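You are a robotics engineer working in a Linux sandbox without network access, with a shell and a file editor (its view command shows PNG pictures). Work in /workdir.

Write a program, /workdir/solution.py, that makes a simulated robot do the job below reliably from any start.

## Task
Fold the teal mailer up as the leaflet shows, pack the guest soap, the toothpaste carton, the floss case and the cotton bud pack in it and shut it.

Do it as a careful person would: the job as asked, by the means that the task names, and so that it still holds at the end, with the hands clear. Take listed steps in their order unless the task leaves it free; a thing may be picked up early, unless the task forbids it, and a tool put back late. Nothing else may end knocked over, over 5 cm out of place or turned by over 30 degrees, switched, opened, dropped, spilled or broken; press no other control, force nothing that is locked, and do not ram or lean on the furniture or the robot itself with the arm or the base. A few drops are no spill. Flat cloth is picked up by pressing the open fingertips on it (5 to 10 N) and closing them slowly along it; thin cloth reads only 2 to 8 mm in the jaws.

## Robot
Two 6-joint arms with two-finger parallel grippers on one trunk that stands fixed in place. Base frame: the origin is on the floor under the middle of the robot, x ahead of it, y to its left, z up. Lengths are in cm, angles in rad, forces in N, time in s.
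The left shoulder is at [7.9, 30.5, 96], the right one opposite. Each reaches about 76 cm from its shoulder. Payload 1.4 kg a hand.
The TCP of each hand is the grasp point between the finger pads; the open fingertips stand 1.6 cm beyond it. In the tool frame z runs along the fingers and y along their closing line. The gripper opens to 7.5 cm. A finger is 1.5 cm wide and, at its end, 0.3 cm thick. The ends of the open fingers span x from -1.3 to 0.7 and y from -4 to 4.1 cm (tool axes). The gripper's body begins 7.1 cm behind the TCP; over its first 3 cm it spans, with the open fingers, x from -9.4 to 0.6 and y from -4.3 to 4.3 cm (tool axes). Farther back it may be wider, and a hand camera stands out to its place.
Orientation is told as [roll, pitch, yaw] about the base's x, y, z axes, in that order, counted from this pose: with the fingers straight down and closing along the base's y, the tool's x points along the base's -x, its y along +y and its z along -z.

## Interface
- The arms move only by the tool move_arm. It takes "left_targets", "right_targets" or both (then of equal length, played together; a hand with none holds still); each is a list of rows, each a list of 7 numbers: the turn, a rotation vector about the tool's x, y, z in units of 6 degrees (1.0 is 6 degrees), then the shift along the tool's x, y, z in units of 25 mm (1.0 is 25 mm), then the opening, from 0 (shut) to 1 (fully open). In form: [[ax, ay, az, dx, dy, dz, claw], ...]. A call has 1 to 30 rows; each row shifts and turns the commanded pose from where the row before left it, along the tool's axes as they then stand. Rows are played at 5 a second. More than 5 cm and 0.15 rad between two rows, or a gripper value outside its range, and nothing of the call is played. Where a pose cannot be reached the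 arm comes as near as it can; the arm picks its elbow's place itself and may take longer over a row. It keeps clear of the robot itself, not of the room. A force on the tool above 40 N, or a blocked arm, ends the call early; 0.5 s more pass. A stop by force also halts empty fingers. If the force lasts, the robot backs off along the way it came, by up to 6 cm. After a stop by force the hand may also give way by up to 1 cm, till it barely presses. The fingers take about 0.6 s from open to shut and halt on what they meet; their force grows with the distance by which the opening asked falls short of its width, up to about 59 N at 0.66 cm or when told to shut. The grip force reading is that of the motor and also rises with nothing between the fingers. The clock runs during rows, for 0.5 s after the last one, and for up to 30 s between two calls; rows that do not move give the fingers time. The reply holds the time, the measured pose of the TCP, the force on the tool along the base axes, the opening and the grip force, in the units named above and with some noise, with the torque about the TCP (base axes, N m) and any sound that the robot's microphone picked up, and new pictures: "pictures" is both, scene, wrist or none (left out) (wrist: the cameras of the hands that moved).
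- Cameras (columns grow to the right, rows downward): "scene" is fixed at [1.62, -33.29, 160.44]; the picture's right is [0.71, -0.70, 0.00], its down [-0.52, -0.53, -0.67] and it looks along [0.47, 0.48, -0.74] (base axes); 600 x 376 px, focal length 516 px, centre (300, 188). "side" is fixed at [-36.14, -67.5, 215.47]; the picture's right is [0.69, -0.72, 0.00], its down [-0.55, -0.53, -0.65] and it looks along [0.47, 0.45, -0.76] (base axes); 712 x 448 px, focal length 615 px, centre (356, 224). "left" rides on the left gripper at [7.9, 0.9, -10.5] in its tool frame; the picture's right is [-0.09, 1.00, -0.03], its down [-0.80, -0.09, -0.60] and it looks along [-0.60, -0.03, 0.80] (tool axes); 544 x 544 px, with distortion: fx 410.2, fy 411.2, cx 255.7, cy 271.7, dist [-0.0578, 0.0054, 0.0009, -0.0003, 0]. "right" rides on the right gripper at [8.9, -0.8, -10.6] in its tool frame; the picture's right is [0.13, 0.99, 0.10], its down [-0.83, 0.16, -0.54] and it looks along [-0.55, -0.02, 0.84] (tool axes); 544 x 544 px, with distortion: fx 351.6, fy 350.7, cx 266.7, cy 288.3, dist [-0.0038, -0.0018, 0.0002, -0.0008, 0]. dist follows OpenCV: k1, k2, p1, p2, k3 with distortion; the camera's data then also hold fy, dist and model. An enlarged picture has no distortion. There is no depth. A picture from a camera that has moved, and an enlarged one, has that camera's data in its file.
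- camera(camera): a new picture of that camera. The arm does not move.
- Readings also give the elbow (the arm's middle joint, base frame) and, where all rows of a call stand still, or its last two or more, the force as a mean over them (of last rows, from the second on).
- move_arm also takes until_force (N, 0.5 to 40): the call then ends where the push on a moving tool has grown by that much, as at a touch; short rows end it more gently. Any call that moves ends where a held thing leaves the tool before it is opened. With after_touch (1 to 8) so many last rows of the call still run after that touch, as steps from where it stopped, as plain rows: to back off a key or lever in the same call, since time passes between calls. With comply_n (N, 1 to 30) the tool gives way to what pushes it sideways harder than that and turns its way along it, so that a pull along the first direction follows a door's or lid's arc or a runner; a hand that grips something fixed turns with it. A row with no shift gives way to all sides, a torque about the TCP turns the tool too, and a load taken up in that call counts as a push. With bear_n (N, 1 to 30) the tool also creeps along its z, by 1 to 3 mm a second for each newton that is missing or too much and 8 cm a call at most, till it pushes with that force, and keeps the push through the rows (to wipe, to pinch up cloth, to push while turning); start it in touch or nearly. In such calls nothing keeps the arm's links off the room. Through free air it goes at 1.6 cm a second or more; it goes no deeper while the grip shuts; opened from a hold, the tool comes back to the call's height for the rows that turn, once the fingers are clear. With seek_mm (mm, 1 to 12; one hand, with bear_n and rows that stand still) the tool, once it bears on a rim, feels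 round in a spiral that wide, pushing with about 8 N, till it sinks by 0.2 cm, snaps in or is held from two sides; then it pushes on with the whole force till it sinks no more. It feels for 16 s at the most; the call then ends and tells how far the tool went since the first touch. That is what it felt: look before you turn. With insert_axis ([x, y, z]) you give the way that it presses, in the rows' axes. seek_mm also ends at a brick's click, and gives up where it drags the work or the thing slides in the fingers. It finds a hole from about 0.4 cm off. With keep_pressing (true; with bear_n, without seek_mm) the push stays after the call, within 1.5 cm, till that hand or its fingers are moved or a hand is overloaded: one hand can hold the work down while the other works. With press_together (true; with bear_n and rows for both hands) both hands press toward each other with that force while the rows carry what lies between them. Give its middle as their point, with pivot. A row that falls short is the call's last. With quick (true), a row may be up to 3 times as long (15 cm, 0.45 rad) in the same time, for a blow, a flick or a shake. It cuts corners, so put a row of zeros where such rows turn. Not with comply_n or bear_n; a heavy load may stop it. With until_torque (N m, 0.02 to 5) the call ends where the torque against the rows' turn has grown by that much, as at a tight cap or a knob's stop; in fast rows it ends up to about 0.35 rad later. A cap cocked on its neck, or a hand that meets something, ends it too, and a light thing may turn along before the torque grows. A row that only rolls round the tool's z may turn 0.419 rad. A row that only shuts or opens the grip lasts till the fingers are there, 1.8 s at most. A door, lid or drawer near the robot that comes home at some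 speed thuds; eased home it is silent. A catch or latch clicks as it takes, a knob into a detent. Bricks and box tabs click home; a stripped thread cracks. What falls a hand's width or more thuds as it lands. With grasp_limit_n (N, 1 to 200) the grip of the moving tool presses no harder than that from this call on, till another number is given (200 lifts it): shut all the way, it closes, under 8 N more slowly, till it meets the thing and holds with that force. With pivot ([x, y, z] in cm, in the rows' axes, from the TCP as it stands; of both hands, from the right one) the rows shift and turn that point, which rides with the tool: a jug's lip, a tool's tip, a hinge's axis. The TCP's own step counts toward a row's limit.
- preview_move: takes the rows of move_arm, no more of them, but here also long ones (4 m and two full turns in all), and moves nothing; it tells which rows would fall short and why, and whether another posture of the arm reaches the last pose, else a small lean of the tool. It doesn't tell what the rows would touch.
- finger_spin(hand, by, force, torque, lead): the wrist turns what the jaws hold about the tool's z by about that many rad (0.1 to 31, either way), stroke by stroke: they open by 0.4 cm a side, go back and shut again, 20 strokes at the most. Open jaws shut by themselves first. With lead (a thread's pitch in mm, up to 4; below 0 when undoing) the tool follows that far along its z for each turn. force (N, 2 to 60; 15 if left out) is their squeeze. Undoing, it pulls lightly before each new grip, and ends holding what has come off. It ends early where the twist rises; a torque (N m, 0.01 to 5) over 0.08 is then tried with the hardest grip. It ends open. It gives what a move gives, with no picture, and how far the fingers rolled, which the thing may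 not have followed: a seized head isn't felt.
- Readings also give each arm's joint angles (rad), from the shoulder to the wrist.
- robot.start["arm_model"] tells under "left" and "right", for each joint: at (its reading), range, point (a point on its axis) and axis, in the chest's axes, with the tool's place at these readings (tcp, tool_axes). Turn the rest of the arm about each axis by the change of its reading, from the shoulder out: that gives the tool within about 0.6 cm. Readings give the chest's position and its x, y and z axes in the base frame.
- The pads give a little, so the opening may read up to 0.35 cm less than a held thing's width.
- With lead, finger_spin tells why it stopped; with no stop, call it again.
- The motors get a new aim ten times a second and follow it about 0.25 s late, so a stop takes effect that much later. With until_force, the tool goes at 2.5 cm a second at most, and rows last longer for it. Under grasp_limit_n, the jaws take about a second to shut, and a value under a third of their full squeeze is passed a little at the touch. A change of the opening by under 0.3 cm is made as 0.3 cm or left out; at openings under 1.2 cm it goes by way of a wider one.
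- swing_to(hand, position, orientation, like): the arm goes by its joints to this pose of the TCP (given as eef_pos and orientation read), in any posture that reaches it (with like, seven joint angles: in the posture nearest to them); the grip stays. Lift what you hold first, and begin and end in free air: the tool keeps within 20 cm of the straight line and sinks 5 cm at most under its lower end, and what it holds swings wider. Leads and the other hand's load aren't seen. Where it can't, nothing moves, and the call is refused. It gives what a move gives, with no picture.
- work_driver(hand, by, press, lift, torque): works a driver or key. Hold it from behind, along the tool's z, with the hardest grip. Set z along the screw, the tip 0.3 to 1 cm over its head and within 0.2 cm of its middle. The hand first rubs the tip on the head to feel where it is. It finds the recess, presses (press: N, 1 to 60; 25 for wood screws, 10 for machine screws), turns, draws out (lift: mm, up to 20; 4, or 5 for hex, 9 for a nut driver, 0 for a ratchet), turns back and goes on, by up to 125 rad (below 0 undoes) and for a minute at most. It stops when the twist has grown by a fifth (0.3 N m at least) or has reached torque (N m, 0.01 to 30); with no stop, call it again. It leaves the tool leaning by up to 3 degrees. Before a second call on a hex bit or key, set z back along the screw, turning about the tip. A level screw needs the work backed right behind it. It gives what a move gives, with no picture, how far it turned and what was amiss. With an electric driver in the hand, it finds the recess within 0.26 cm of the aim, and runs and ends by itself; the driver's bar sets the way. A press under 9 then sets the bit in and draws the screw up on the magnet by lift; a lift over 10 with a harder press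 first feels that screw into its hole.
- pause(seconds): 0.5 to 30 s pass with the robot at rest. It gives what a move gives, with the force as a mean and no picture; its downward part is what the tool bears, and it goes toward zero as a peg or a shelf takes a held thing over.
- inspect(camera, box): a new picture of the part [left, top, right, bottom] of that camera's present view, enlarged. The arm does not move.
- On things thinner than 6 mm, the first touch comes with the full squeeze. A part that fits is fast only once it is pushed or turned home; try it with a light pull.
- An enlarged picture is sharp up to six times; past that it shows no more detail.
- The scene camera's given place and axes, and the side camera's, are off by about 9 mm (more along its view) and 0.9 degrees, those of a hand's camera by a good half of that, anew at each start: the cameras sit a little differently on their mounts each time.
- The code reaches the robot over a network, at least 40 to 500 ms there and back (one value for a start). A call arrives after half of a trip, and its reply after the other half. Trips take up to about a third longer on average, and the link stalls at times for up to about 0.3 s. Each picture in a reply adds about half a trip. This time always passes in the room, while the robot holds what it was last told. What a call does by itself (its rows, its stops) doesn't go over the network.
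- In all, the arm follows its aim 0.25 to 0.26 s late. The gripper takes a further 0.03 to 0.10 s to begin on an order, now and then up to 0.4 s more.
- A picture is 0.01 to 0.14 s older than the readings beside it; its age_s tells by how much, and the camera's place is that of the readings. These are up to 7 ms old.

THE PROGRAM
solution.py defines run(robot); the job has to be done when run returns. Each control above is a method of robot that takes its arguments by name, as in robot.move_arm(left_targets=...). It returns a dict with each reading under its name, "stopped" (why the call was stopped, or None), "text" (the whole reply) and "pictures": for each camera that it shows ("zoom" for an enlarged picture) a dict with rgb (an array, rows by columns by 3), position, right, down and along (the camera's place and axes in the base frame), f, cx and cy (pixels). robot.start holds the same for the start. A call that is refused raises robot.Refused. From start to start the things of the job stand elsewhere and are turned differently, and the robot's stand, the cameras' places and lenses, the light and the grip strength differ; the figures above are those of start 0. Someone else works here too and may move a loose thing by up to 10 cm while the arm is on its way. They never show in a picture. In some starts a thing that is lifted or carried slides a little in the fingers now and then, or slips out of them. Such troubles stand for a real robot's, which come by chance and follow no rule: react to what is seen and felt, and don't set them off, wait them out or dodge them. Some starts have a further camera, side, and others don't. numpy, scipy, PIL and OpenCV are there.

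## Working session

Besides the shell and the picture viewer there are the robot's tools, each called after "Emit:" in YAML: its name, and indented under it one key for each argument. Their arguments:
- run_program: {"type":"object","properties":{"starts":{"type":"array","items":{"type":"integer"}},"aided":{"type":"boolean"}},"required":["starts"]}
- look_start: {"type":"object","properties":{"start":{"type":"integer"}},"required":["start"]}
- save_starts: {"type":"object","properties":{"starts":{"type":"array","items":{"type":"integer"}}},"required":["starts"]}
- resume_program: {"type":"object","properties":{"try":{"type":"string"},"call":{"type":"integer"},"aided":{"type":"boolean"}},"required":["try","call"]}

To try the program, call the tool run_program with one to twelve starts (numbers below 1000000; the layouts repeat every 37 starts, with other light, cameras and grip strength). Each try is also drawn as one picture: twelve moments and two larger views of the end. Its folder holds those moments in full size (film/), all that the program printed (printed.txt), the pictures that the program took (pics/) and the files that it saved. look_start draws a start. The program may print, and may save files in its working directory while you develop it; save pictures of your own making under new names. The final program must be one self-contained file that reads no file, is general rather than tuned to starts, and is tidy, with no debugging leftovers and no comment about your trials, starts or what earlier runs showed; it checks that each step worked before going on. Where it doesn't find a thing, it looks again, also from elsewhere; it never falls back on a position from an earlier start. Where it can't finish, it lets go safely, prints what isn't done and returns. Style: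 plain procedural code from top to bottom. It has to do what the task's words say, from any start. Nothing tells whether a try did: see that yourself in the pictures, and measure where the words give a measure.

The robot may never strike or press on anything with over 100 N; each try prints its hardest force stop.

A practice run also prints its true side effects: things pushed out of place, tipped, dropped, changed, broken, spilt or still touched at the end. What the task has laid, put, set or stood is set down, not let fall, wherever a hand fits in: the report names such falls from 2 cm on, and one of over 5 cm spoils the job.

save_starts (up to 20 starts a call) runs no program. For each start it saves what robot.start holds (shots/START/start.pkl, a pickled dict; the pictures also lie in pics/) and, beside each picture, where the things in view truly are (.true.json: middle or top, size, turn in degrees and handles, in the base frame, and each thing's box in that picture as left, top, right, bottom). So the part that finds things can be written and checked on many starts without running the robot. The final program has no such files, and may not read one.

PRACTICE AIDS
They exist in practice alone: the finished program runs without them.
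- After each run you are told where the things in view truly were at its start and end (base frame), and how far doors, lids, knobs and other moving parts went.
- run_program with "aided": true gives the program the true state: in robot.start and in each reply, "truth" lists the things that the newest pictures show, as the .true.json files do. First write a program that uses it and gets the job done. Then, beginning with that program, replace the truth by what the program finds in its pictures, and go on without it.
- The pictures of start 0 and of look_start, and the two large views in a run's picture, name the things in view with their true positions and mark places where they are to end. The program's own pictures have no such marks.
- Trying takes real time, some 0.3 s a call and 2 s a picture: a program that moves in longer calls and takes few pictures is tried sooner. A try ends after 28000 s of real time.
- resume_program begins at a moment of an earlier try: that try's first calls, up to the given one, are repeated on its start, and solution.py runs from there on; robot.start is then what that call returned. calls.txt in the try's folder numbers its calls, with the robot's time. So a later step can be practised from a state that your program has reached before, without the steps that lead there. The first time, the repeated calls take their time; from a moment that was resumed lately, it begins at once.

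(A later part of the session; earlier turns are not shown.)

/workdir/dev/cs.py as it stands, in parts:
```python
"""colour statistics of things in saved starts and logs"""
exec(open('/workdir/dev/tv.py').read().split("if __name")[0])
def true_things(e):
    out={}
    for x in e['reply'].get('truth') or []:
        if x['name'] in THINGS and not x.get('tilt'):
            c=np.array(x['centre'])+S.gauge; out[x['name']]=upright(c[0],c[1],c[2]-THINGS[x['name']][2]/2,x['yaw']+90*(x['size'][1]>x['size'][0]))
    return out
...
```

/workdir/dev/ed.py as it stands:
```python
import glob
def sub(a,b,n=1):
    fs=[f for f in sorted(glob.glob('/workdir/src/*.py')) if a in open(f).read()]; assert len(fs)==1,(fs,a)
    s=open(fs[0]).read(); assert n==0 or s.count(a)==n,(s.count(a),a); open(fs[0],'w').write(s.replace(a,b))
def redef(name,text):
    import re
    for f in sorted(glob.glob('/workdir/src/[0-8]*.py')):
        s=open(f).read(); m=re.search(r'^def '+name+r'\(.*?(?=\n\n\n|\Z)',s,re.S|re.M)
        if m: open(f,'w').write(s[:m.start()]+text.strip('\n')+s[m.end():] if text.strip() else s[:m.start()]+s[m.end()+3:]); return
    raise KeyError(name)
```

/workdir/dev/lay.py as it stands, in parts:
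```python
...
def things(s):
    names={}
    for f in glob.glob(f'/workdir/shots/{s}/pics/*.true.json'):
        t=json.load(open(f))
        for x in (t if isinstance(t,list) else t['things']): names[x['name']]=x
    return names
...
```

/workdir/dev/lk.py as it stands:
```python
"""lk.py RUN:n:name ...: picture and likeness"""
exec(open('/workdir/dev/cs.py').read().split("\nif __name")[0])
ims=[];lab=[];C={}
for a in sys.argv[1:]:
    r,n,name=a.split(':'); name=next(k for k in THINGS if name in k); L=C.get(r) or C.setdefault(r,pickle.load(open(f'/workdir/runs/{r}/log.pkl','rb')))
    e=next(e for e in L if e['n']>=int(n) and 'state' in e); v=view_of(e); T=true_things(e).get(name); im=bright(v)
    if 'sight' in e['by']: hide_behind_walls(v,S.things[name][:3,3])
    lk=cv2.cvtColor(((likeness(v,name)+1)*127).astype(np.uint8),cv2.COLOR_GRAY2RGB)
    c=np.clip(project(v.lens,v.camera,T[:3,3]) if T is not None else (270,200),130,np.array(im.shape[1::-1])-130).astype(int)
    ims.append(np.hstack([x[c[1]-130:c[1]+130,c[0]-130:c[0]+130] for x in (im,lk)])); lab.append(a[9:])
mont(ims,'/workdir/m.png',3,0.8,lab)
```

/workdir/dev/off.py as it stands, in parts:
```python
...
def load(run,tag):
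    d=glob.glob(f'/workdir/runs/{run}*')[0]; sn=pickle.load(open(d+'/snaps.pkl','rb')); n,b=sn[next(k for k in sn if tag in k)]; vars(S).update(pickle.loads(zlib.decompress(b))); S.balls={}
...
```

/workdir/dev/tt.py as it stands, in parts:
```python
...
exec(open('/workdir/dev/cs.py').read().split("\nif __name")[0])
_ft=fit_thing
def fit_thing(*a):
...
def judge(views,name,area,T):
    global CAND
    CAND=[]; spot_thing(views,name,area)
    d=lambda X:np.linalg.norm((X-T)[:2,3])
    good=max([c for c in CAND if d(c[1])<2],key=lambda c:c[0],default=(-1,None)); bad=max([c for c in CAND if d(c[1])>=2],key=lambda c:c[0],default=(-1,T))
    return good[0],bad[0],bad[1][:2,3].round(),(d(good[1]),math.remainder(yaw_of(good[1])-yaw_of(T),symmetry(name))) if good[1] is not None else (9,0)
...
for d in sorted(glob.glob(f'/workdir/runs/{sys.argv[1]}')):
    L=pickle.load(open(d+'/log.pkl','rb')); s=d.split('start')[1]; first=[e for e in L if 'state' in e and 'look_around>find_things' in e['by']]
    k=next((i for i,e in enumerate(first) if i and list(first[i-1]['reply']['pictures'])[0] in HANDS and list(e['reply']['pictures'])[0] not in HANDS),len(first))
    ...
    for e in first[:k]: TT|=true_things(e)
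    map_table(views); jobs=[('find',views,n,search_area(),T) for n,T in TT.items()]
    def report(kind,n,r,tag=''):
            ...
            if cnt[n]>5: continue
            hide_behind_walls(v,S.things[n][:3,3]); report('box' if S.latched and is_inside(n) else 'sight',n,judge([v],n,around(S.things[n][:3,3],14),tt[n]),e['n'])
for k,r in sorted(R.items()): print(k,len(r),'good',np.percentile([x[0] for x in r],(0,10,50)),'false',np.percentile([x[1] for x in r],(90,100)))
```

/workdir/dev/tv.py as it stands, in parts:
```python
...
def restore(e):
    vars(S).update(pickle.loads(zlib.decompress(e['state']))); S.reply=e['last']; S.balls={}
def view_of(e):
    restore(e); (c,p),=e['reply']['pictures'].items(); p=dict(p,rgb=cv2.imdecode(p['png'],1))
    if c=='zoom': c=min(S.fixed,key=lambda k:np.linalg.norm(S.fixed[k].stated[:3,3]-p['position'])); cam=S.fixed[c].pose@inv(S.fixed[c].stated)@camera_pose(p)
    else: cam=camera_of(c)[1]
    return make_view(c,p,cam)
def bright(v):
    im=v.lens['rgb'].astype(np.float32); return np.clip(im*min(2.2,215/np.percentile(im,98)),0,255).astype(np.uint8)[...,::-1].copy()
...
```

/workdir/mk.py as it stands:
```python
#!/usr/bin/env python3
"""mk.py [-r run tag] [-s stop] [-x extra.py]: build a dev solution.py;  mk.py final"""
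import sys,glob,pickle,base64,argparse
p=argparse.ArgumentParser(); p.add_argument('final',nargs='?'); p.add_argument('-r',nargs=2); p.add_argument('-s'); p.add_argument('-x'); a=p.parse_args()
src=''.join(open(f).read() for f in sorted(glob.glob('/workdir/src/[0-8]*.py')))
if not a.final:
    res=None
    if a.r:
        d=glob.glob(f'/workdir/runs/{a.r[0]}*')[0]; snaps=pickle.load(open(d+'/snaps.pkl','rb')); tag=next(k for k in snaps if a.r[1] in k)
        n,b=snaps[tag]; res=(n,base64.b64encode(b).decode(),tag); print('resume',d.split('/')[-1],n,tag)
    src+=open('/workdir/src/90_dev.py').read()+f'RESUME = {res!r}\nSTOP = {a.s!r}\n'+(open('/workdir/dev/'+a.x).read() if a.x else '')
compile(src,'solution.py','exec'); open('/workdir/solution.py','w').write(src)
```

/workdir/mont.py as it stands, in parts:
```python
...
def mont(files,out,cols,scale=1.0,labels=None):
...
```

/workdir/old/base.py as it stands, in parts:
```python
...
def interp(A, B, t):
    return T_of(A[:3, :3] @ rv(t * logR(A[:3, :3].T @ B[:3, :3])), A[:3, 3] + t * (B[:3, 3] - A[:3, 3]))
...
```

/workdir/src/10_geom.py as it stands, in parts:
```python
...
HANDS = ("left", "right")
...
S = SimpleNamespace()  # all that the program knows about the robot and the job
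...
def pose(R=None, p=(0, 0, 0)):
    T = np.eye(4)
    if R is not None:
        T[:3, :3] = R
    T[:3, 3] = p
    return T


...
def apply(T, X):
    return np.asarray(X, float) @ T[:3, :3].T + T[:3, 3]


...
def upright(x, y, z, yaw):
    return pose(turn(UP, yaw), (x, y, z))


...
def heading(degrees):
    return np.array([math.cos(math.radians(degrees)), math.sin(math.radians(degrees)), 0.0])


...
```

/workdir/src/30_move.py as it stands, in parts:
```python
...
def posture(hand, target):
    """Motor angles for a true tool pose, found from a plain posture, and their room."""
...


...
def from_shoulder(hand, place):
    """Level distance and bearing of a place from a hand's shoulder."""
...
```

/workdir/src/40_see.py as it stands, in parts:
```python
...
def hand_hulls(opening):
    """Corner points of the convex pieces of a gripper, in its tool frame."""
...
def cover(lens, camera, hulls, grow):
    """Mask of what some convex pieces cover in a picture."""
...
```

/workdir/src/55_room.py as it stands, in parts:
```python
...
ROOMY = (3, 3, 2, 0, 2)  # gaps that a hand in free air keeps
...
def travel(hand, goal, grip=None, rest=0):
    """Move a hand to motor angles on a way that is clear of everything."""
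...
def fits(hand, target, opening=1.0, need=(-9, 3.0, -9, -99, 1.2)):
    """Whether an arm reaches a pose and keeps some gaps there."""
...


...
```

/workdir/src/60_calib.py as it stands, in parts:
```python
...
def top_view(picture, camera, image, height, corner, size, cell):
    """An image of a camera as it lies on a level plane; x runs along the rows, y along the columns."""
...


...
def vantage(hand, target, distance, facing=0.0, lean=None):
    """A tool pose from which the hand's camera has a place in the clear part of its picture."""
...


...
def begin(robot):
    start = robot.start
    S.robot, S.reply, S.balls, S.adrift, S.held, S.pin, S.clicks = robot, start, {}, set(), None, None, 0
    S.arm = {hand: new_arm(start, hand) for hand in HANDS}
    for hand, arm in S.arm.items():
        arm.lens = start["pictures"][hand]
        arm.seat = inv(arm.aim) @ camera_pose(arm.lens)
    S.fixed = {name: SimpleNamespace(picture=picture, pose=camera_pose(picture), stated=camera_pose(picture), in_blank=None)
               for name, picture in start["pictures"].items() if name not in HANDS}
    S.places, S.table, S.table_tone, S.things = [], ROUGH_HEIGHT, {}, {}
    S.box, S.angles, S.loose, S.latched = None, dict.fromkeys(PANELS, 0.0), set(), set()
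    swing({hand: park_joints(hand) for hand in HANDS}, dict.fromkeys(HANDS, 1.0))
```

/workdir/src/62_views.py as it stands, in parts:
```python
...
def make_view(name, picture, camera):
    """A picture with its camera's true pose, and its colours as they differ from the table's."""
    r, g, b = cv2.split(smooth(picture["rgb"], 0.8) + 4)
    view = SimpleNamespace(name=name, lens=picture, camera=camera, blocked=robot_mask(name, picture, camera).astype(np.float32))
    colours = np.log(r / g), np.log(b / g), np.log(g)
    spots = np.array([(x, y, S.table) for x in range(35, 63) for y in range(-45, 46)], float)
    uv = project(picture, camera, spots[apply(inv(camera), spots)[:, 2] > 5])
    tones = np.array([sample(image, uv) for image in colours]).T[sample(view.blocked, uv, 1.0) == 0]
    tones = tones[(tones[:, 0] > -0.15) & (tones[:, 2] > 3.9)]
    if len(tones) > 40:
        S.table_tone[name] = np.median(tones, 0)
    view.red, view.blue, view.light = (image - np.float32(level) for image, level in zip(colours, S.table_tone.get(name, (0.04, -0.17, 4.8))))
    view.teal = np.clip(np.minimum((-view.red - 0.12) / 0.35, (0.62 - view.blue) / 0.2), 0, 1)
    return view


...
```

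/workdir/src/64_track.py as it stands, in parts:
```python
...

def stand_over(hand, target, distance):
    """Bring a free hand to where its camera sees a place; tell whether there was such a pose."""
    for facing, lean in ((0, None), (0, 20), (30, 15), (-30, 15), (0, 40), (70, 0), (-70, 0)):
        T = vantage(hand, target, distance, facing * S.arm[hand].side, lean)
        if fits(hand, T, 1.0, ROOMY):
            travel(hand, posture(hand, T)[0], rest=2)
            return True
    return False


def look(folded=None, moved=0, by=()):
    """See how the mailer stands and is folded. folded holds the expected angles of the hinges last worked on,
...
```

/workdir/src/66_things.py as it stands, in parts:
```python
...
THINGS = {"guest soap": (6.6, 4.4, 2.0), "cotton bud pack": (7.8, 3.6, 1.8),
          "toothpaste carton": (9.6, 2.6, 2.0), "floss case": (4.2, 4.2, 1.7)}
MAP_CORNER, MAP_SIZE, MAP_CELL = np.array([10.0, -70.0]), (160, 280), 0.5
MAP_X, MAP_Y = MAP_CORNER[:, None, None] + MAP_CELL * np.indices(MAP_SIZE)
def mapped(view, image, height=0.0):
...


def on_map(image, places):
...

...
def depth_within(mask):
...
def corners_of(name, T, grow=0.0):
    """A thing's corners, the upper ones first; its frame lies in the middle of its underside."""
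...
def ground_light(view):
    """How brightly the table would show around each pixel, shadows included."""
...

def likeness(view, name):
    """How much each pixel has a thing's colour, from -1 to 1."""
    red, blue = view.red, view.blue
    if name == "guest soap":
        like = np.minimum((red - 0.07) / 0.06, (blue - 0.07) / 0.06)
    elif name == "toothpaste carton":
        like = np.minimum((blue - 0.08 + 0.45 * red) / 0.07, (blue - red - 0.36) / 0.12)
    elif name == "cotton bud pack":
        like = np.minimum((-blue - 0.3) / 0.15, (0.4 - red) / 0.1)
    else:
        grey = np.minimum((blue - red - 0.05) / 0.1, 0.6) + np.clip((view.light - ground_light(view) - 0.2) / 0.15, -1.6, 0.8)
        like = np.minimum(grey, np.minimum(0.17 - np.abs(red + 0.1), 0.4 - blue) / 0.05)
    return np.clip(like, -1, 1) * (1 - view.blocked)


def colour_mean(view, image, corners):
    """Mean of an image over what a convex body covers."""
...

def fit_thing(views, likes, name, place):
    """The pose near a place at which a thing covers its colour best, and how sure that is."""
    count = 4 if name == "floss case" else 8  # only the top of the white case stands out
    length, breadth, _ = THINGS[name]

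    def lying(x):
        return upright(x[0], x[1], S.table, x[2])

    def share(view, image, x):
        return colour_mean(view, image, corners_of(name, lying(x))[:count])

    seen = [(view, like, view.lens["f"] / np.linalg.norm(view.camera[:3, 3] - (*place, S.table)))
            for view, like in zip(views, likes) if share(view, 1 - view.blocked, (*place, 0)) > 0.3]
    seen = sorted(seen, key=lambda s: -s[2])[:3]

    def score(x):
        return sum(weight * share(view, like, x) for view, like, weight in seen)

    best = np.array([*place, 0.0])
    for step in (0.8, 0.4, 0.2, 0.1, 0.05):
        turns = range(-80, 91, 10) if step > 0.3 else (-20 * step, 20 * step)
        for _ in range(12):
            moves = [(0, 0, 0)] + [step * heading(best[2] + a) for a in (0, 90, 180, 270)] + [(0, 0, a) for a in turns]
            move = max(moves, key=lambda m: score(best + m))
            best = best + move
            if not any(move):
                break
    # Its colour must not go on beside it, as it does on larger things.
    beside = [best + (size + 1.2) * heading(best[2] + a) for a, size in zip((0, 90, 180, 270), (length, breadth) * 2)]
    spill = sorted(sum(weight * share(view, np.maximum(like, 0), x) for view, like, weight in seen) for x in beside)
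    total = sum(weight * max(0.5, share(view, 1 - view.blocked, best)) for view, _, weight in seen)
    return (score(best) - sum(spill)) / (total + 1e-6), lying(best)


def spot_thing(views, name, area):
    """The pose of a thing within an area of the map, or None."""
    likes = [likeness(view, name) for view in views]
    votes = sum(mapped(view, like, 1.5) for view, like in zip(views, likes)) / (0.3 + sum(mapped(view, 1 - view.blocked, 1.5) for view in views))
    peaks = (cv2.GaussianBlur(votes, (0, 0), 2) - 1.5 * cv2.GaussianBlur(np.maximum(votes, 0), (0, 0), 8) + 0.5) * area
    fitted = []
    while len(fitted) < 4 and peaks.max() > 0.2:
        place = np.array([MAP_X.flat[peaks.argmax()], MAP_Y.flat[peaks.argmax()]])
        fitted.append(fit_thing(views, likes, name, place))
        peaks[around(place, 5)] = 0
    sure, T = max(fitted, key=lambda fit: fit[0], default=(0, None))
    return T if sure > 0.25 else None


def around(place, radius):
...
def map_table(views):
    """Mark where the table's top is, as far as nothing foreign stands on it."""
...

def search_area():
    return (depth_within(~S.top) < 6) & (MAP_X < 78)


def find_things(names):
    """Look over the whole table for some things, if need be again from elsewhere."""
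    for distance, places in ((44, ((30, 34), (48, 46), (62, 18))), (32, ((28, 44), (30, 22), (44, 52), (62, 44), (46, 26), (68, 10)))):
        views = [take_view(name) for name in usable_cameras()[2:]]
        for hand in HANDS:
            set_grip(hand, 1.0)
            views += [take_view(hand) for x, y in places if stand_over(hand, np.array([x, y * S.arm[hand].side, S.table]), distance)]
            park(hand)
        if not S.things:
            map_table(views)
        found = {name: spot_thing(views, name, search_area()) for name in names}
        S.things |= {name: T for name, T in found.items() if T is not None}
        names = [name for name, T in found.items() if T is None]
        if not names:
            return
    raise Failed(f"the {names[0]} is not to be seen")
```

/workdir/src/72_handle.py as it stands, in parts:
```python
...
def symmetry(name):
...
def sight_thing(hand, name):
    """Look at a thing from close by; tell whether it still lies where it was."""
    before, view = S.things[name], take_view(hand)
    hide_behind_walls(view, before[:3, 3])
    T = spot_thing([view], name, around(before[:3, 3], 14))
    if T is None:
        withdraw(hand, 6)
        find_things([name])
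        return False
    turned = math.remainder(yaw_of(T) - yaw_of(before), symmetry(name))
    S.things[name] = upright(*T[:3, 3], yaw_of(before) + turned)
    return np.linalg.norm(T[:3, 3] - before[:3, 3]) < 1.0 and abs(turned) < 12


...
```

View /workdir/m.png

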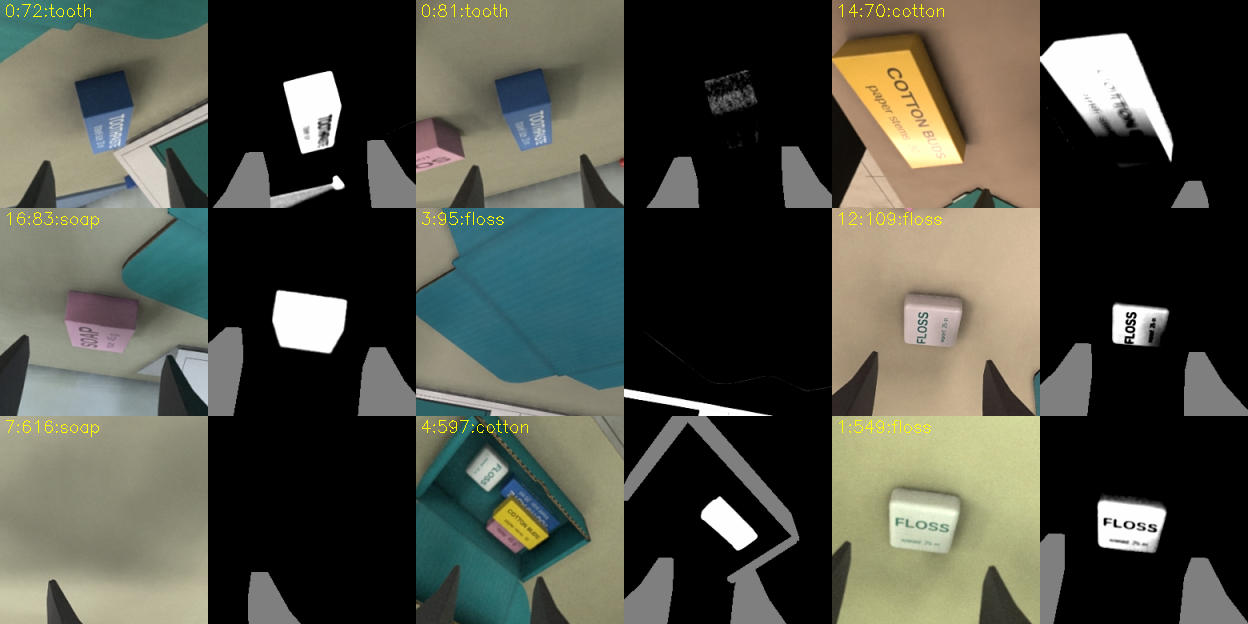

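```bash
cd /workdir && cat > /tmp/e.py <<'EOF'
exec(open('/workdir/dev/ed.py').read())
sub('''    tones = tones[(tones[:, 0] > -0.15) & (tones[:, 2] > 3.9)]
    if len(tones) > 40:
        S.table_tone[name] = np.median(tones, 0)
    view.red, view.blue, view.light = (image - np.float32(level) for image, level in zip(colours, S.table_tone.get(name, (0.04, -0.17, 4.8))))
''','''    tones, known = tones[(tones[:, 0] > -0.15) & (tones[:, 2] > 3.9)], S.table_tones.setdefault(name, [])
    if len(known) > 2:
        tones = tones[np.linalg.norm((tones - np.median(known, 0))[:, :2], axis=1) < 0.08]
    if len(tones) > 40:
        known.append(np.median(tones, 0))
    view.red, view.blue, view.light = (image - np.float32(level) for image, level in zip(colours, known[-1] if known else (0.04, -0.17, 4.8)))
''')
sub('S.table_tone, S.things','S.table_tones, S.things')
redef('likeness','''
def likeness(view, name):
    """How much each pixel has a thing's colour, from -1 to 1."""
    red, blue = view.red, view.blue
    if name == "guest soap":
        like = np.minimum((red - 0.07) / 0.06, (blue - 0.07) / 0.06)
    elif name == "toothpaste carton":
        like = np.minimum((blue - 0.08 + 0.45 * red) / 0.07, (blue - red - 0.36) / 0.12)
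    elif name == "cotton bud pack":
        like = np.minimum((np.clip(view.light, 0, 0.5) * 0.4 - blue - 0.25) / 0.12, (0.4 - red) / 0.1)
    else:
        grey = np.minimum((blue - red - 0.05) / 0.1, 0.6) + np.clip((view.light - ground_light(view) - 0.2) / 0.15, -1.6, 0.8)
        like = np.minimum(grey, np.minimum(0.17 - np.abs(red + 0.1), 0.4 - blue) / 0.05)
    return cv2.morphologyEx(np.clip(like, -1, 1), cv2.MORPH_CLOSE, np.ones((5, 5), np.uint8)) * (1 - view.blocked)
''')
redef('fit_thing','''
def fit_thing(views, likes, name, place):
    """The pose near a place at which a thing covers its colour best, and how sure that is."""
    length, breadth, _ = THINGS[name]

    def corners(x, grow=0.0):
        return corners_of(name, upright(x[0], x[1], S.table, x[2]), grow)

    best = np.array([*place, 0.0])
    seen = [(view, like, np.maximum(like, 0), view.lens["f"] / np.linalg.norm(view.camera[:3, 3] - (*place, S.table)))
            for view, like in zip(views, likes) if colour_mean(view, 1 - view.blocked, corners(best)) > 0.3]
    seen = sorted(seen, key=lambda s: -s[3])[:3]

    def score(x):  # its sides may be too dark to show their colour
        return sum(weight * (colour_mean(view, like, corners(x)[:4]) + colour_mean(view, alike, corners(x))) / 2 for view, like, alike, weight in seen)

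    for step in (0.8, 0.4, 0.2, 0.1, 0.05):
        turns = range(-80, 91, 10) if step > 0.3 else (-20 * step, 20 * step)
        for _ in range(12):
            moves = [(0, 0, 0)] + [step * heading(best[2] + a) for a in (0, 90, 180, 270)] + [(0, 0, a) for a in turns]
            move = max(moves, key=lambda m: score(best + m))
            best = best + move
            if not any(move):
                break
    # Its colour must not go on beside it, as it does on larger things.
    beside = [best + (size + 1.2) * heading(best[2] + a) for a, size in zip((0, 90, 180, 270), (length, breadth) * 2)]
    spill = total = 1e-6
    for view, _, alike, weight in seen:
        outside = alike * ~cover(view.lens, view.camera, [corners(best, 1.0)], 0)
        spill += weight * sum(colour_mean(view, outside, corners(x)) for x in beside)
        total += weight * max(0.5, colour_mean(view, 1 - view.blocked, corners(best)))
    return (score(best) - spill) / total, upright(best[0], best[1], S.table, best[2])
''')
sub('while len(fitted) < 4 and','while len(fitted) < 6 and')
sub('return (depth_within(~S.top) < 6) & (MAP_X < 78)','return (depth_within(~S.top) < 6) & (MAP_X > 19) & (MAP_X < 77) & (np.abs(MAP_Y) < 63)')
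EOF
python3 /tmp/e.py; cat dev/off.py | cut -c1-200 | head -20
python3 - <<'EOF'
s=open('/workdir/dev/tv.py').read()
s=s.replace("    vars(S).update(pickle.loads(zlib.decompress(e['state']))); S.reply","    vars(S).update(pickle.loads(zlib.decompress(e['state']))); vars(S).setdefault('table_tones',{}); S.reply")
open('/workdir/dev/tv.py','w').write(s)
s=open('/workdir/dev/tt.py').read()
s=s.replace("    L=pickle.load(open(d+'/log.pkl','rb')); s=","    S.table_tones={}; L=pickle.load(open(d+'/log.pkl','rb')); s=")
open('/workdir/dev/tt.py','w').write(s)
s=open('/workdir/dev/lk.py').read()
s=s.replace("    e=next(e for e in L if e['n']>=int(n)","    S.table_tones={}; [view_of(e) for e in L if 'state' in e and 'look_around>find_things' in e['by']]\n    e=next(e for e in L if e['n']>=int(n)")
open('/workdir/dev/lk.py','w').write(s)
EOF
./mk.py; time python3 dev/tt.py '07[36]_*'
```

```text
import sys,glob,pickle,zlib,itertools
RESUME=STOP=None
exec(''.join(open(f).read() for f in sorted(glob.glob('/workdir/src/*.py'))))
def load(run,tag):
    d=glob.glob(f'/workdir/runs/{run}*')[0]; sn=pickle.load(open(d+'/snaps.pkl','rb')); n,b=sn[next(k for k in sn if tag in k)]; vars(S).update(pickle.loads(zlib.decompress(b))); S.balls={}
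def score(hand,T,states,skip=('floor',),grip=0.0,mate=None):
    q,room=posture(hand,T)
    if room<0: return -9,room,''
    b=arm_balls(hand,q,grip); best=(99,'')
    nf=2*len(FINGER_BALLS)
    for a in states:
        P_=panel_poses(S.box,a)
        g=panel_gaps(b[:-6],{k:v for k,v in P_.items() if k not in skip}); g.update({k+'*':v for k,v in panel_gaps(b[nf:-6],{k:v for k,v in P_.items() if k in skip}).items()})
        k=min(g,key=g.get)
        if g[k]<best[0]: best=(g[k],k)
    t=(b[nf:,2]-b[nf:,3]).min()-S.table
    if t<best[0]: best=(t,'table')
    t=body_gap(hand,q,grip)
    if t<best[0]: best=(t,'trunk')
    if mate is not None:
12 find  floss 0.56 false 0.07 [73. 13.] [ 0.3 -8. ]
12 find  cotton 0.27 false -1.00  [0.5 2. ]
13 find  floss 0.71 false 0.17 [73.  9.] [0.3 3. ]
2 find  floss 0.64 false 0.05 [77. 11.] [  0.6 -10. ]
7 find  floss 0.61 false 0.58 [78. 22.] [0.5 3. ]
7 sight 571 guest -1.00 false -1.00  [9 0]
7 sight 616 guest -1.00 false -1.00  [ 0.5 12. ]
0 find  floss 0.76 false 0.21 [80. -8.] [0.3 1. ]
1 find  floss 0.50 false 0.28 [ 15. -21.] [ 0.8 -1. ]
1 sight 85 floss 0.64 false -1.00  [ 1.1 -1. ]
1 sight 549 floss 0.71 false -1.00  [1.2 1. ]
10 sight 237 floss 0.60 false -1.00  [1.3 0. ]
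11 find  floss 0.73 false 0.21 [72. -1.] [0.2 3. ]
16 box 604 floss 0.65 false 0.73 [25. -3.] [0.5 2. ]
16 box 626 cotton 0.95 false -0.30  [ 1.4 -2. ]
3 find  floss -0.34 false 0.34 [16.  3.] [ 0.3 -3. ]
3 sight 95 floss -1.00 false 0.45 [ 82. -21.] [9 0]
4 sight 77 floss 0.56 false 0.24 [75. -6.] [ 0.4 -0. ]
4 box 597 cotton 0.99 false -0.00  [ 1.8 -1. ]
4 box 633 cotton 1.00 false -0.00  [1.3 0. ]
5 find  floss 0.70 false 0.17 [19. -7.] [0.3 2. ]
6 find  floss 0.56 false -1.00  [ 0.3 13. ]
8 find  floss 0.31 false 0.23 [83. 19.] [0.3 0. ]
('box', 'cotton bud pack') 7 good [0.95 0.96 0.98] false [-0. -0.]
('box', 'floss case') 6 good [0.65 0.66 0.7 ] false [0.43 0.73]
('box', 'guest soap') 5 good [0.92 0.93 0.95] false [-0. -0.]
('box', 'toothpaste carton') 8 good [0.91 0.92 0.95] false [-0. -0.]
('find', 'cotton bud pack') 16 good [0.27 0.91 0.94] false [-0. -0.]
('find', 'floss case') 16 good [-0.34  0.41  0.63] false [0.31 0.58]
('find', 'guest soap') 16 good [0.89 0.9  0.94] false [-0. -0.]
('find', 'toothpaste carton') 16 good [0.86 0.87 0.92] false [-0.16 -0.  ]
('sight', 'cotton bud pack') 34 good [0.84 0.96 0.99] false [-0.2 -0. ]
('sight', 'floss case') 34 good [-1.    0.55  0.7 ] false [-0.04  0.45]
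('sight', 'guest soap') 38 good [-1.    0.96  0.99] false [-0. -0.]
('sight', 'toothpaste carton') 32 good [0.79 0.95 0.97] false [-0. -0.]
real	0m38.388s
user	0m38.334s
sys	0m0.240s
```

```bash
cd /workdir && cat > dev/fl.py <<'EOF'
"""fl.py RUN name: all first find views with likeness, and the table map"""
exec(open('/workdir/dev/cs.py').read().split("\nif __name")[0])
ims=[];lab=[]
name=next(k for k in THINGS if sys.argv[1] in k)
for r in sys.argv[2:]:
    S.table_tones={}; L=pickle.load(open(f'/workdir/runs/{r}/log.pkl','rb')); first=[e for e in L if 'state' in e and 'look_around>find_things' in e['by']]
    k=next((i for i,e in enumerate(first) if i and list(first[i-1]['reply']['pictures'])[0] in HANDS and list(e['reply']['pictures'])[0] not in HANDS),len(first))
    views=[view_of(e) for e in first[:k]]; TT={}
    for e in first[:k]: TT|=true_things(e)
    map_table(views); print(r,TT[name][:3,3])
    w=[mapped(v,1-v.blocked)*(v.lens['f']/np.linalg.norm(np.dstack([MAP_X,MAP_Y,0*MAP_X+S.table])-v.camera[:3,3],axis=2))**3 for v in views]
    im=sum(mapped(v,bright(v).astype(np.float32),1)*x[...,None] for v,x in zip(views,w))/(sum(w)[...,None]+1e-6); im=im.astype(np.uint8)
    im[cv2.morphologyEx(np.uint8(S.top),cv2.MORPH_GRADIENT,np.ones((2,2),np.uint8))>0]=(0,0,255)
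    votes=sum(mapped(v,likeness(v,name),1.5) for v in views)/(0.3+sum(mapped(v,1-v.blocked,1.5) for v in views))
    ims+=[im[::-1,::-1].copy(),cv2.cvtColor(((votes+1)*127).astype(np.uint8),cv2.COLOR_GRAY2RGB)[::-1,::-1].copy()]; lab+=[r[9:],'']
mont(ims,'/workdir/m.png',4,1.3,lab)
EOF
python3 dev/fl.py floss 076_start3 076_start8 073_start7 076_start1 076_start16 076_start6 076_start5 076_start9
```

```text
076_start3 [ 25.48 -25.71  73.08]
076_start8 [44.57 41.94 73.99]
073_start7 [ 45.27 -20.55  74.12]
076_start1 [ 57.19 -26.78  73.56]
076_start16 [45.4  50.25 73.62]
076_start6 [31.95 25.1  73.31]
076_start5 [32.57 -7.77 73.62]
076_start9 [53.82 40.82 73.71]
```

View /workdir/m.png

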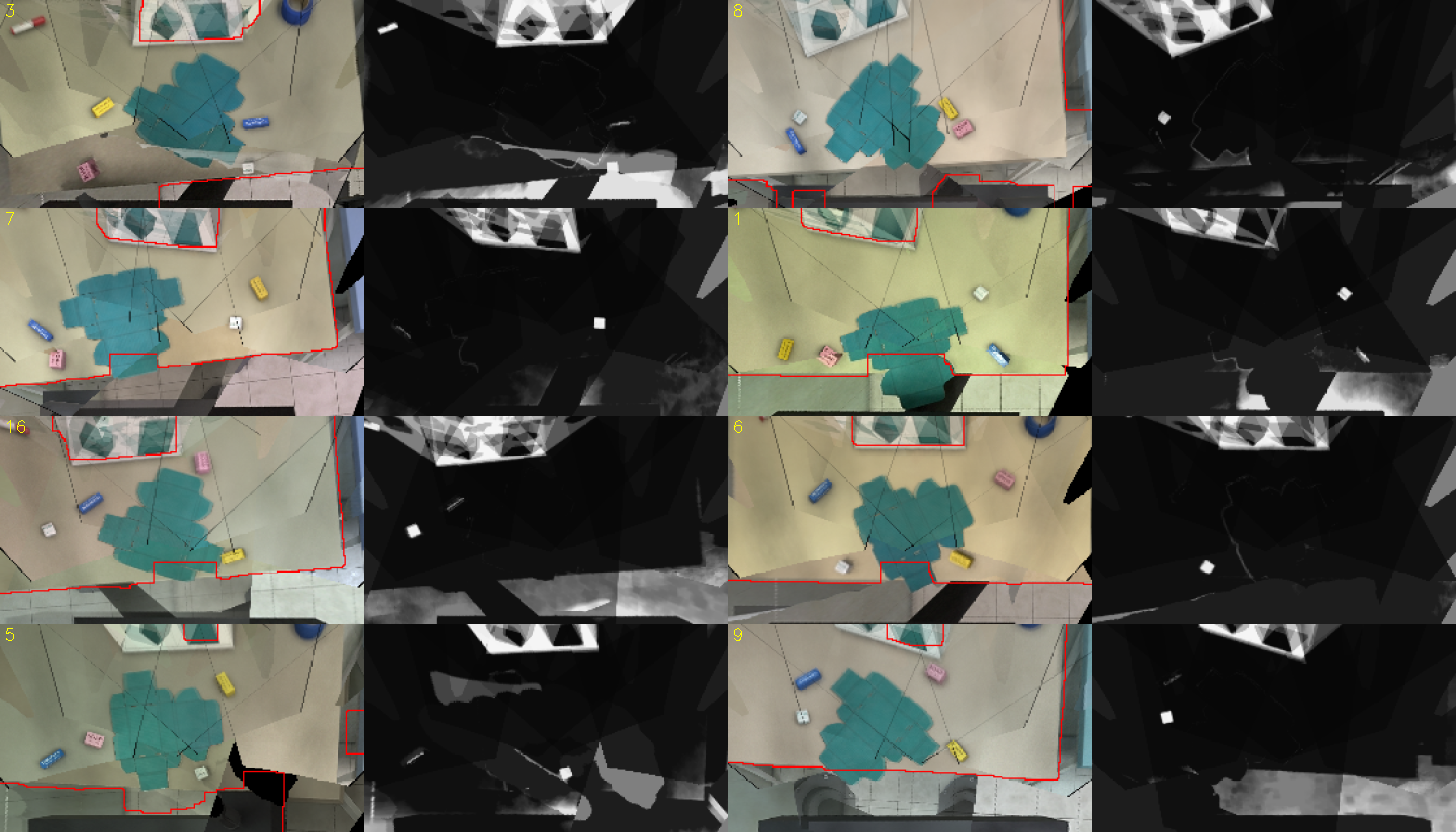

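```bash
cd /workdir && cat > /tmp/v.py <<'EOF'
exec(open('/workdir/dev/cs.py').read().split("\nif __name")[0])
load('076_start3','aside')
h='left'; arm=S.arm[h]
def cov(T):
    cam=T@arm.seat; bl=cover(arm.lens,cam,[apply(T,x) for x in hand_hulls(7.5)],7)
    return top_view(arm.lens,cam,np.float32(~bl),S.table,MAP_CORNER,MAP_SIZE,MAP_CELL)
ims=[];lab=[]
for x,y in ((30,34),(28,50),(30,12),(28,16),(48,46),(62,18)):
  for d in (44,32):
    ok=[]
    for facing,lean in ((0, None), (0, 20), (30, 15), (-30, 15), (0, 40), (70, 0), (-70, 0),(0,-25),(0,-40),(90,0),(-90,0),(120,15),(-120,15)):
        T=vantage(h,np.array([x,y,S.table]),d,facing,lean)
        if fits(h,T,1.0,ROOMY):
            ok.append((facing,lean))
            if len(ok)==1:
                im=cv2.cvtColor(np.uint8(cov(T)*200),cv2.COLOR_GRAY2RGB); im[20,:]=im[:,140]=im[:,260]=im[130]=(0,0,255); ims.append(im[::-1,::-1].copy()); lab.append(f'{x},{y} {d} {ok}')
    print(x,y,d,ok, posture(h,vantage(h,np.array([x,y,S.table]),d)))
mont(ims,'/workdir/m.png',4,1,lab)
print(arm.limits)
EOF
python3 /tmp/v.py
```

```text
30 34 44 [] (array([-0.13,  0.16,  1.45,  1.73,  1.56, -0.01]), np.float64(-1.207561302721752))
30 34 32 [(0, None), (70, 0), (-70, 0), (90, 0), (-90, 0), (120, 15)] (array([-0.13,  0.24,  1.81,  1.31,  1.56, -0.01]), np.float64(0.22552403459480086))
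28 50 44 [(30, 15), (-30, 15)] (array([-0.7 ,  0.21,  1.36,  1.72,  1.57, -0.01]), np.float64(-0.17931159606917335))
28 50 32 [(0, None), (30, 15), (-30, 15), (70, 0), (-70, 0), (90, 0), (-90, 0), (120, 15)] (array([-0.71,  0.32,  1.69,  1.28,  1.57, -0.01]), np.float64(0.25344681843275496))
30 12 44 [(30, 15), (-30, 15)] (array([ 0.68,  0.22,  1.35,  1.71,  1.56, -0.02]), np.float64(-0.17881311474690853))
30 12 32 [(0, None), (30, 15), (-30, 15), (70, 0), (-70, 0), (90, 0), (-90, 0), (120, 15)] (array([ 0.68,  0.33,  1.67,  1.28,  1.56, -0.02]), np.float64(0.2518816616741417))
28 16 44 [] (array([ 0.6 ,  0.19,  1.39,  1.73,  1.55, -0.02]), np.float64(-1.0978085943233082))
28 16 32 [(0, None), (70, 0), (-70, 0), (90, 0), (-90, 0), (120, 15)] (array([ 0.6 ,  0.29,  1.75,  1.31,  1.55, -0.01]), np.float64(0.2231004335333835))
48 46 44 [(0, None), (0, 20), (30, 15), (-30, 15)] (array([-0.33,  0.3 ,  1.29,  1.47,  1.58, -0.01]), np.float64(0.06980451523048692))
48 46 32 [(0, None), (0, 20), (30, 15), (-30, 15), (0, 40), (70, 0), (-70, 0), (90, 0), (-90, 0), (120, 15)] (array([-0.34,  0.51,  1.41,  1.13,  1.58, -0.02]), np.float64(0.4021700904691081))
62 18 44 [(0, None), (0, 20), (30, 15), (-30, 15), (0, 40)] (array([ 0.24,  0.37,  1.3 ,  1.18,  1.57, -0.02]), np.float64(0.35258753043471414))
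62 18 32 [(0, None), (0, 20), (0, 40)] (array([ 0.24,  0.7 ,  1.16,  0.99,  1.57, -0.02]), np.float64(0.5442909241619823))
[[-2.58  3.02]
 [-1.54  2.06]
 [ 0.03  3.05]
 [-1.54  1.54]
 [ 0.03  3.11]
 [-2.06  2.06]]
```

View /workdir/m.png

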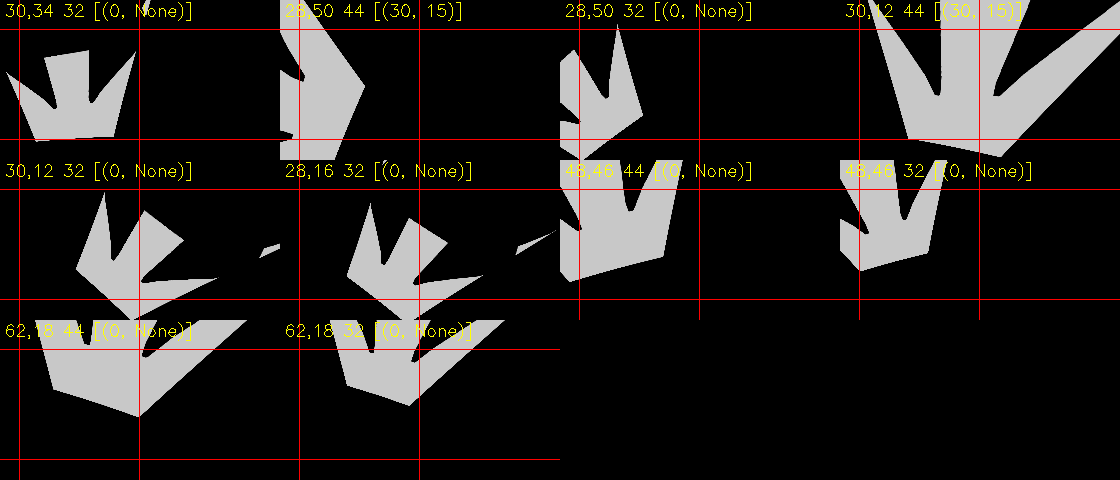

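```bash
cd /workdir && cat > /tmp/e.py <<'EOF'
exec(open('/workdir/dev/ed.py').read())
redef('stand_over','''
def stand_over(hand, target, distance):
    """Bring a free hand to where its camera sees a place; tell whether there was such a pose."""
    for share in (1, 0.72):
        for facing, lean in ((0, None), (0, 20), (30, 15), (-30, 15), (0, 40), (70, 0), (-70, 0)):
            T = vantage(hand, target, share * distance, facing * S.arm[hand].side, lean)
            if fits(hand, T, 1.0, ROOMY):
                travel(hand, posture(hand, T)[0], rest=2)
                return True
    return False
''')
sub('((44, ((30, 34), (48, 46), (62, 18))), (32, ((28, 44), (30, 22), ','((44, ((28, 16), (29, 38), (48, 46), (62, 18))), (32, ((28, 50), (30, 26), ')
sub('''        fitted.append(fit_thing(views, likes, name, place))
        peaks[around(place, 5)] = 0
''','''        sure, T = fit_thing(views, likes, name, place)
        fitted.append((sure * on_map(area, T[None, :3, 3])[0], T))
        peaks[distances_from(place) < 5] = 0
''')
sub('"""The pose of a thing within an area of the map, or None."""','"""The pose of a thing, or None; area tells for the map how likely it is to lie there."""')
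sub('+ 0.5) * area','+ 0.5) * (area > 0)')
redef('around','''
def distances_from(place):
    return np.hypot(MAP_X - place[0], MAP_Y - place[1])
''')
redef('search_area','''
def search_area():
    return (depth_within(~S.top) < 6) * (np.abs(MAP_Y) < 63) * np.interp(MAP_X, (18, 23, 68, 78), (0, 1, 1, 0))
''')
sub('around(before[:3, 3], 14))','search_area() * np.interp(distances_from(before[:3, 3]), (3, 13, 15), (1, 0.6, 0)))')
EOF
python3 /tmp/e.py; python3 - <<'EOF'
s=open('/workdir/dev/tt.py').read()
s=s.replace("around(S.things[n][:3,3],14)","search_area()*np.interp(distances_from(S.things[n][:3, 3]), (3, 13, 15), (1, 0.6, 0))")
s=s.replace("CAND=[]; spot_thing(views,name,area)","CAND=[]; spot_thing(views,name,area); CAND=[(c*on_map(area,X[None,:3,3])[0],X) for c,X in CAND]")
open('/workdir/dev/tt.py','w').write(s)
EOF
python3 dev/tt.py '07[36]_*'; python3 - <<'EOF'
import pickle
for r in ('076_start8','073_start12'):
  L=pickle.load(open(f'/workdir/runs/{r}/log.pkl','rb')); print([(e['n'],list(e['reply']['pictures'])[0]) for e in L if 'state' in e and 'look_around>find_things' in e['by']])
EOF
```

```text
12 find  floss 0.56 false 0.03 [73. 13.] [ 0.3 -8. ]
12 find  cotton 0.27 false -1.00  [0.5 2. ]
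2 find  floss 0.64 false 0.00 [77. 11.] [  0.6 -10. ]
7 sight 571 guest -1.00 false -0.00  [9 0]
7 sight 616 guest -0.60 false -0.00  [ 1.6 12. ]
1 sight 85 floss 0.64 false -0.00  [ 1.1 -1. ]
1 sight 549 floss 0.71 false -0.01  [1.2 1. ]
10 sight 237 floss 0.60 false -0.01  [1.3 0. ]
16 box 626 cotton 0.95 false -0.12  [ 1.4 -2. ]
3 find  floss -0.34 false 0.06 [75. 16.] [ 0.3 -3. ]
3 sight 95 floss -1.00 false 0.00  [9 0]
4 box 597 cotton 0.99 false -0.00  [ 1.8 -1. ]
4 box 633 cotton 1.00 false -0.01  [1.3 0. ]
6 find  floss 0.56 false 0.00  [ 0.3 13. ]
8 find  floss 0.31 false 0.07 [72. 38.] [0.3 0. ]
('box', 'cotton bud pack') 7 good [0.95 0.96 0.98] false [0. 0.]
('box', 'floss case') 6 good [0.65 0.66 0.7 ] false [0.06 0.08]
('box', 'guest soap') 5 good [0.92 0.93 0.95] false [-0.  0.]
('box', 'toothpaste carton') 8 good [0.91 0.92 0.95] false [-0.  0.]
('find', 'cotton bud pack') 16 good [0.27 0.91 0.94] false [-0.  0.]
('find', 'floss case') 16 good [-0.34  0.37  0.63] false [0.11 0.14]
('find', 'guest soap') 16 good [0.63 0.78 0.93] false [-0.  0.]
('find', 'toothpaste carton') 16 good [0.83 0.86 0.92] false [-0.  0.]
('sight', 'cotton bud pack') 34 good [0.66 0.96 0.99] false [-0. -0.]
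('sight', 'floss case') 34 good [-1.    0.55  0.68] false [-0.    0.06]
('sight', 'guest soap') 38 good [-1.    0.84  0.99] false [-0.  0.]
('sight', 'toothpaste carton') 32 good [0.68 0.77 0.97] false [-0.  0.]
[(40, 'scene'), (41, 'side'), (44, 'left'), (46, 'left'), (48, 'left'), (52, 'right'), (54, 'right'), (56, 'right'), (58, 'scene'), (59, 'side'), (62, 'left'), (64, 'left'), (66, 'left'), (68, 'left'), (70, 'left'), (72, 'left'), (76, 'right'), (78, 'right'), (80, 'right'), (82, 'right'), (84, 'right'), (86, 'right')]
[(42, 'scene'), (43, 'side'), (46, 'left'), (48, 'left'), (52, 'right'), (54, 'right'), (56, 'scene'), (57, 'side'), (60, 'left'), (62, 'left'), (64, 'left'), (66, 'left'), (68, 'left'), (70, 'left'), (74, 'right'), (76, 'right'), (78, 'right'), (80, 'right'), (82, 'right'), (84, 'right')]
```

```bash
cd /workdir && sed -i 's/(18, 23, 68, 78)/(18, 22, 71, 79)/' src/66_things.py && python3 dev/lk.py 076_start8:44:floss 076_start8:46:floss 076_start8:40:floss 076_start8:66:floss 076_start8:62:floss 076_start8:70:floss 073_start12:42:cotton 073_start12:43:cotton 076_start10:237:floss 076_start1:85:floss 076_start16:604:floss 076_start16:626:cotton
```

```text
(no output)
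```

View /workdir/m.png

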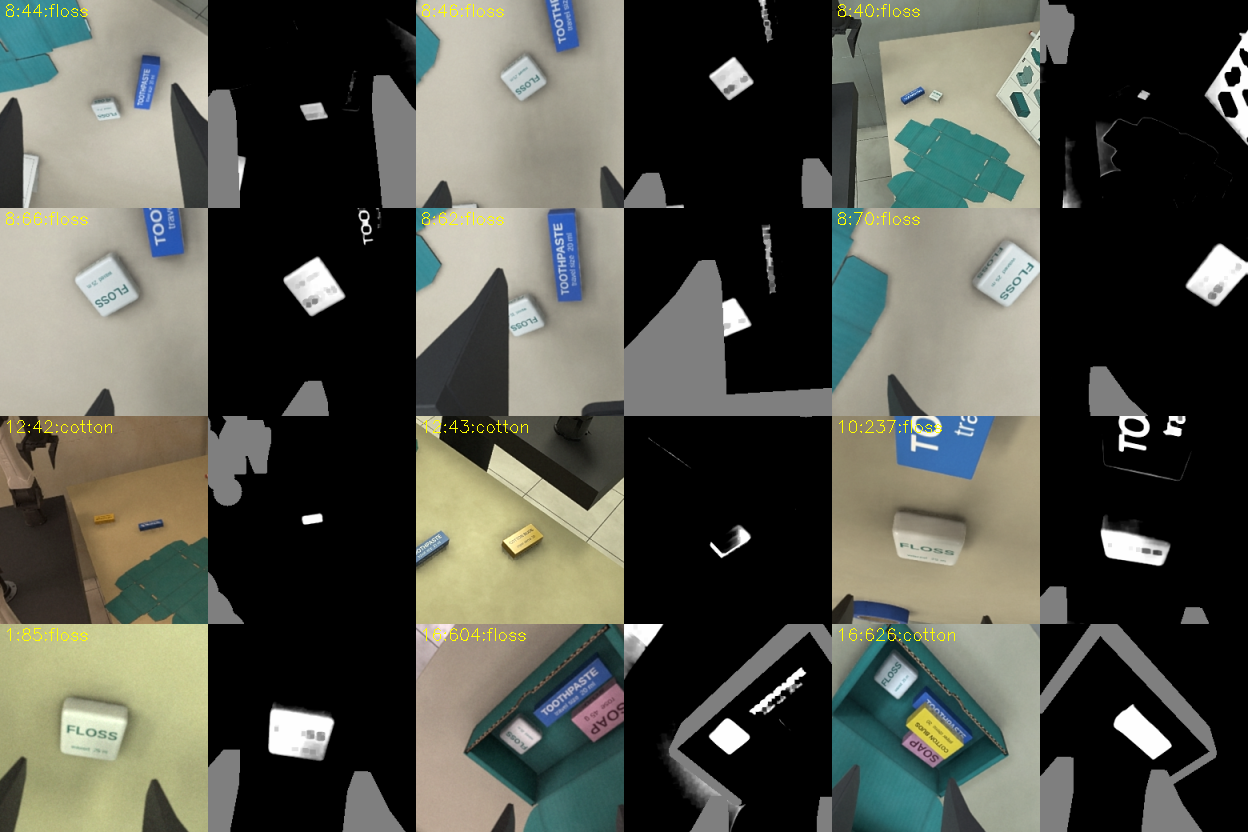

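```bash
cd /workdir && sed -i 's/return T if sure > 0.25 else None/return T if sure > 0.2 else None/' src/66_things.py && cat > /tmp/v.py <<'EOF'
exec(open('/workdir/dev/lay.py').read().split("if __name__")[0])
load('076_start3','aside')
rows=[]
for s in range(20):
    TT=things(s); m=TT['teal mailer']
    for n in THINGS:
        if n not in TT: continue
        c=np.array(TT[n]['centre']); yaw=TT[n]['yaw']+90*(TT[n]['size'][1]>TT[n]['size'][0])
        r,b=min(from_shoulder(h,c) for h in HANDS); rows.append((round(r,1),s,n.split()[1],c[:2],round(math.remainder(yaw-b,symmetry(n))),TT[n]['size']))
for r in sorted(rows,key=lambda r:-r[0])[:16]: print(r)
for r in sorted(rows,key=lambda r:r[0])[:6]: print(r)
print({(r[2],tuple(sorted(r[5][:2]))+(r[5][2],)) for r in rows})
EOF
python3 /tmp/v.py; grep -n -A12 'toothpaste carton aside#1' runs/076_start9/log.txt | cut -c1-150; grep -n -A6 'soap aside#1' runs/076_start10/log.txt | cut -c1-150
```

```text
(69.6, 0, 'carton', array([69. ,  0.3]), -33, [9.6, 2.6, 2.0])
(69.2, 16, 'soap', array([71.6, -8. ]), -11, [6.6, 4.4, 2.0])
(66.4, 9, 'soap', array([ 69.4, -10.3]), 41, [6.6, 4.4, 2.0])
(64.6, 10, 'case', array([ 70.6, -29.8]), -27, [4.2, 4.2, 1.7])
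(64.0, 4, 'case', array([65. , -5.2]), -29, [4.2, 4.2, 1.7])
(61.7, 9, 'carton', array([67.1, 38.7]), -66, [9.6, 2.6, 2.0])
(60.5, 5, 'bud', array([ 65.1, -17. ]), 18, [7.8, 3.6, 1.8])
(59.8, 10, 'soap', array([65.4, 37.4]), -85, [6.6, 4.4, 2.0])
(59.3, 6, 'soap', array([ 64.9, -36.7]), 64, [6.6, 4.4, 2.0])
(58.1, 19, 'case', array([59.8, -8. ]), -11, [4.2, 4.2, 1.7])
(54.6, 6, 'carton', array([60.5, 33.5]), -50, [9.6, 2.6, 2.0])
(52.9, 13, 'soap', array([58.6, 24.4]), 9, [6.6, 4.4, 2.0])
(52.5, 15, 'case', array([ 58.5, -31.3]), -2, [4.2, 4.2, 1.7])
(52.4, 2, 'soap', array([57.4, 19.9]), -64, [6.6, 4.4, 2.0])
(52.3, 10, 'carton', array([ 57.7, -21.8]), 86, [9.6, 2.6, 2.0])
(52.1, 7, 'bud', array([ 58.1, -30.1]), 29, [7.8, 3.6, 1.8])
(17.6, 3, 'soap', array([22.7, 35.7]), 6, [6.6, 4.4, 2.0])
(18.4, 3, 'case', array([ 23.9, -25.5]), -9, [4.2, 4.2, 1.7])
(20.5, 18, 'soap', array([ 24.3, -39.2]), -11, [6.6, 4.4, 2.0])
(23.9, 12, 'bud', array([28.5, 38.1]), -28, [7.8, 3.6, 1.8])
(24.0, 4, 'carton', array([29.4, 35.4]), 83, [9.6, 2.6, 2.0])
(26.1, 12, 'soap', array([ 31.8, -34. ]), -26, [6.6, 4.4, 2.0])
{('carton', (2.6, 9.6, 2.0)), ('soap', (4.4, 6.6, 2.0)), ('bud', (3.6, 7.8, 1.8)), ('case', (4.2, 4.2, 1.7))}
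8:== set the toothpaste carton aside#1: call 66 t=151.9
9-   sight[74] False carton 69.1,39.1,-58 err 0.2,-0.0,2
10-== set the toothpaste carton aside#2: call 74 t=174.9
11-   sight[81] False carton 69.4,39.2,-60 err 0.2,0.0,0
12-== set the toothpaste carton aside#3: call 81 t=191.6
13-   sight[88] False carton 69.8,39.3,-56 err 0.3,0.1,3
14-== set the toothpaste carton aside#4: call 88 t=207.5
15-   sight[95] False carton 68.8,38.7,-61 err 0.6,0.2,2 TILT 90
16-== set the toothpaste carton aside#5: call 95 t=223.8
17-   sight[102] False carton 68.1,38.5,-62 err 0.3,0.1,1 TILT 180
18-== set the toothpaste carton aside#6: call 102 t=239.8
19-   sight[109] False carton 68.5,38.7,-62
20-== set the toothpaste carton aside#7: call 109 t=255.6
30:== set the guest soap aside#1: call 205 t=470.0
31-   sight[213] False soap 57.4,36.7,-77 err -0.1,0.5,0
32-== set the guest soap aside#2: call 213 t=493.2
33-   sight[215] True soap 57.2,36.4,-76 err -0.3,0.2,1
34-   sight[224] True soap 56.3,41.5,-1 err -0.1,0.6,0
35-== set the floss case aside#1: call 224 t=516.2
36-   sight[228] True case 72.1,-29.8,-28
```

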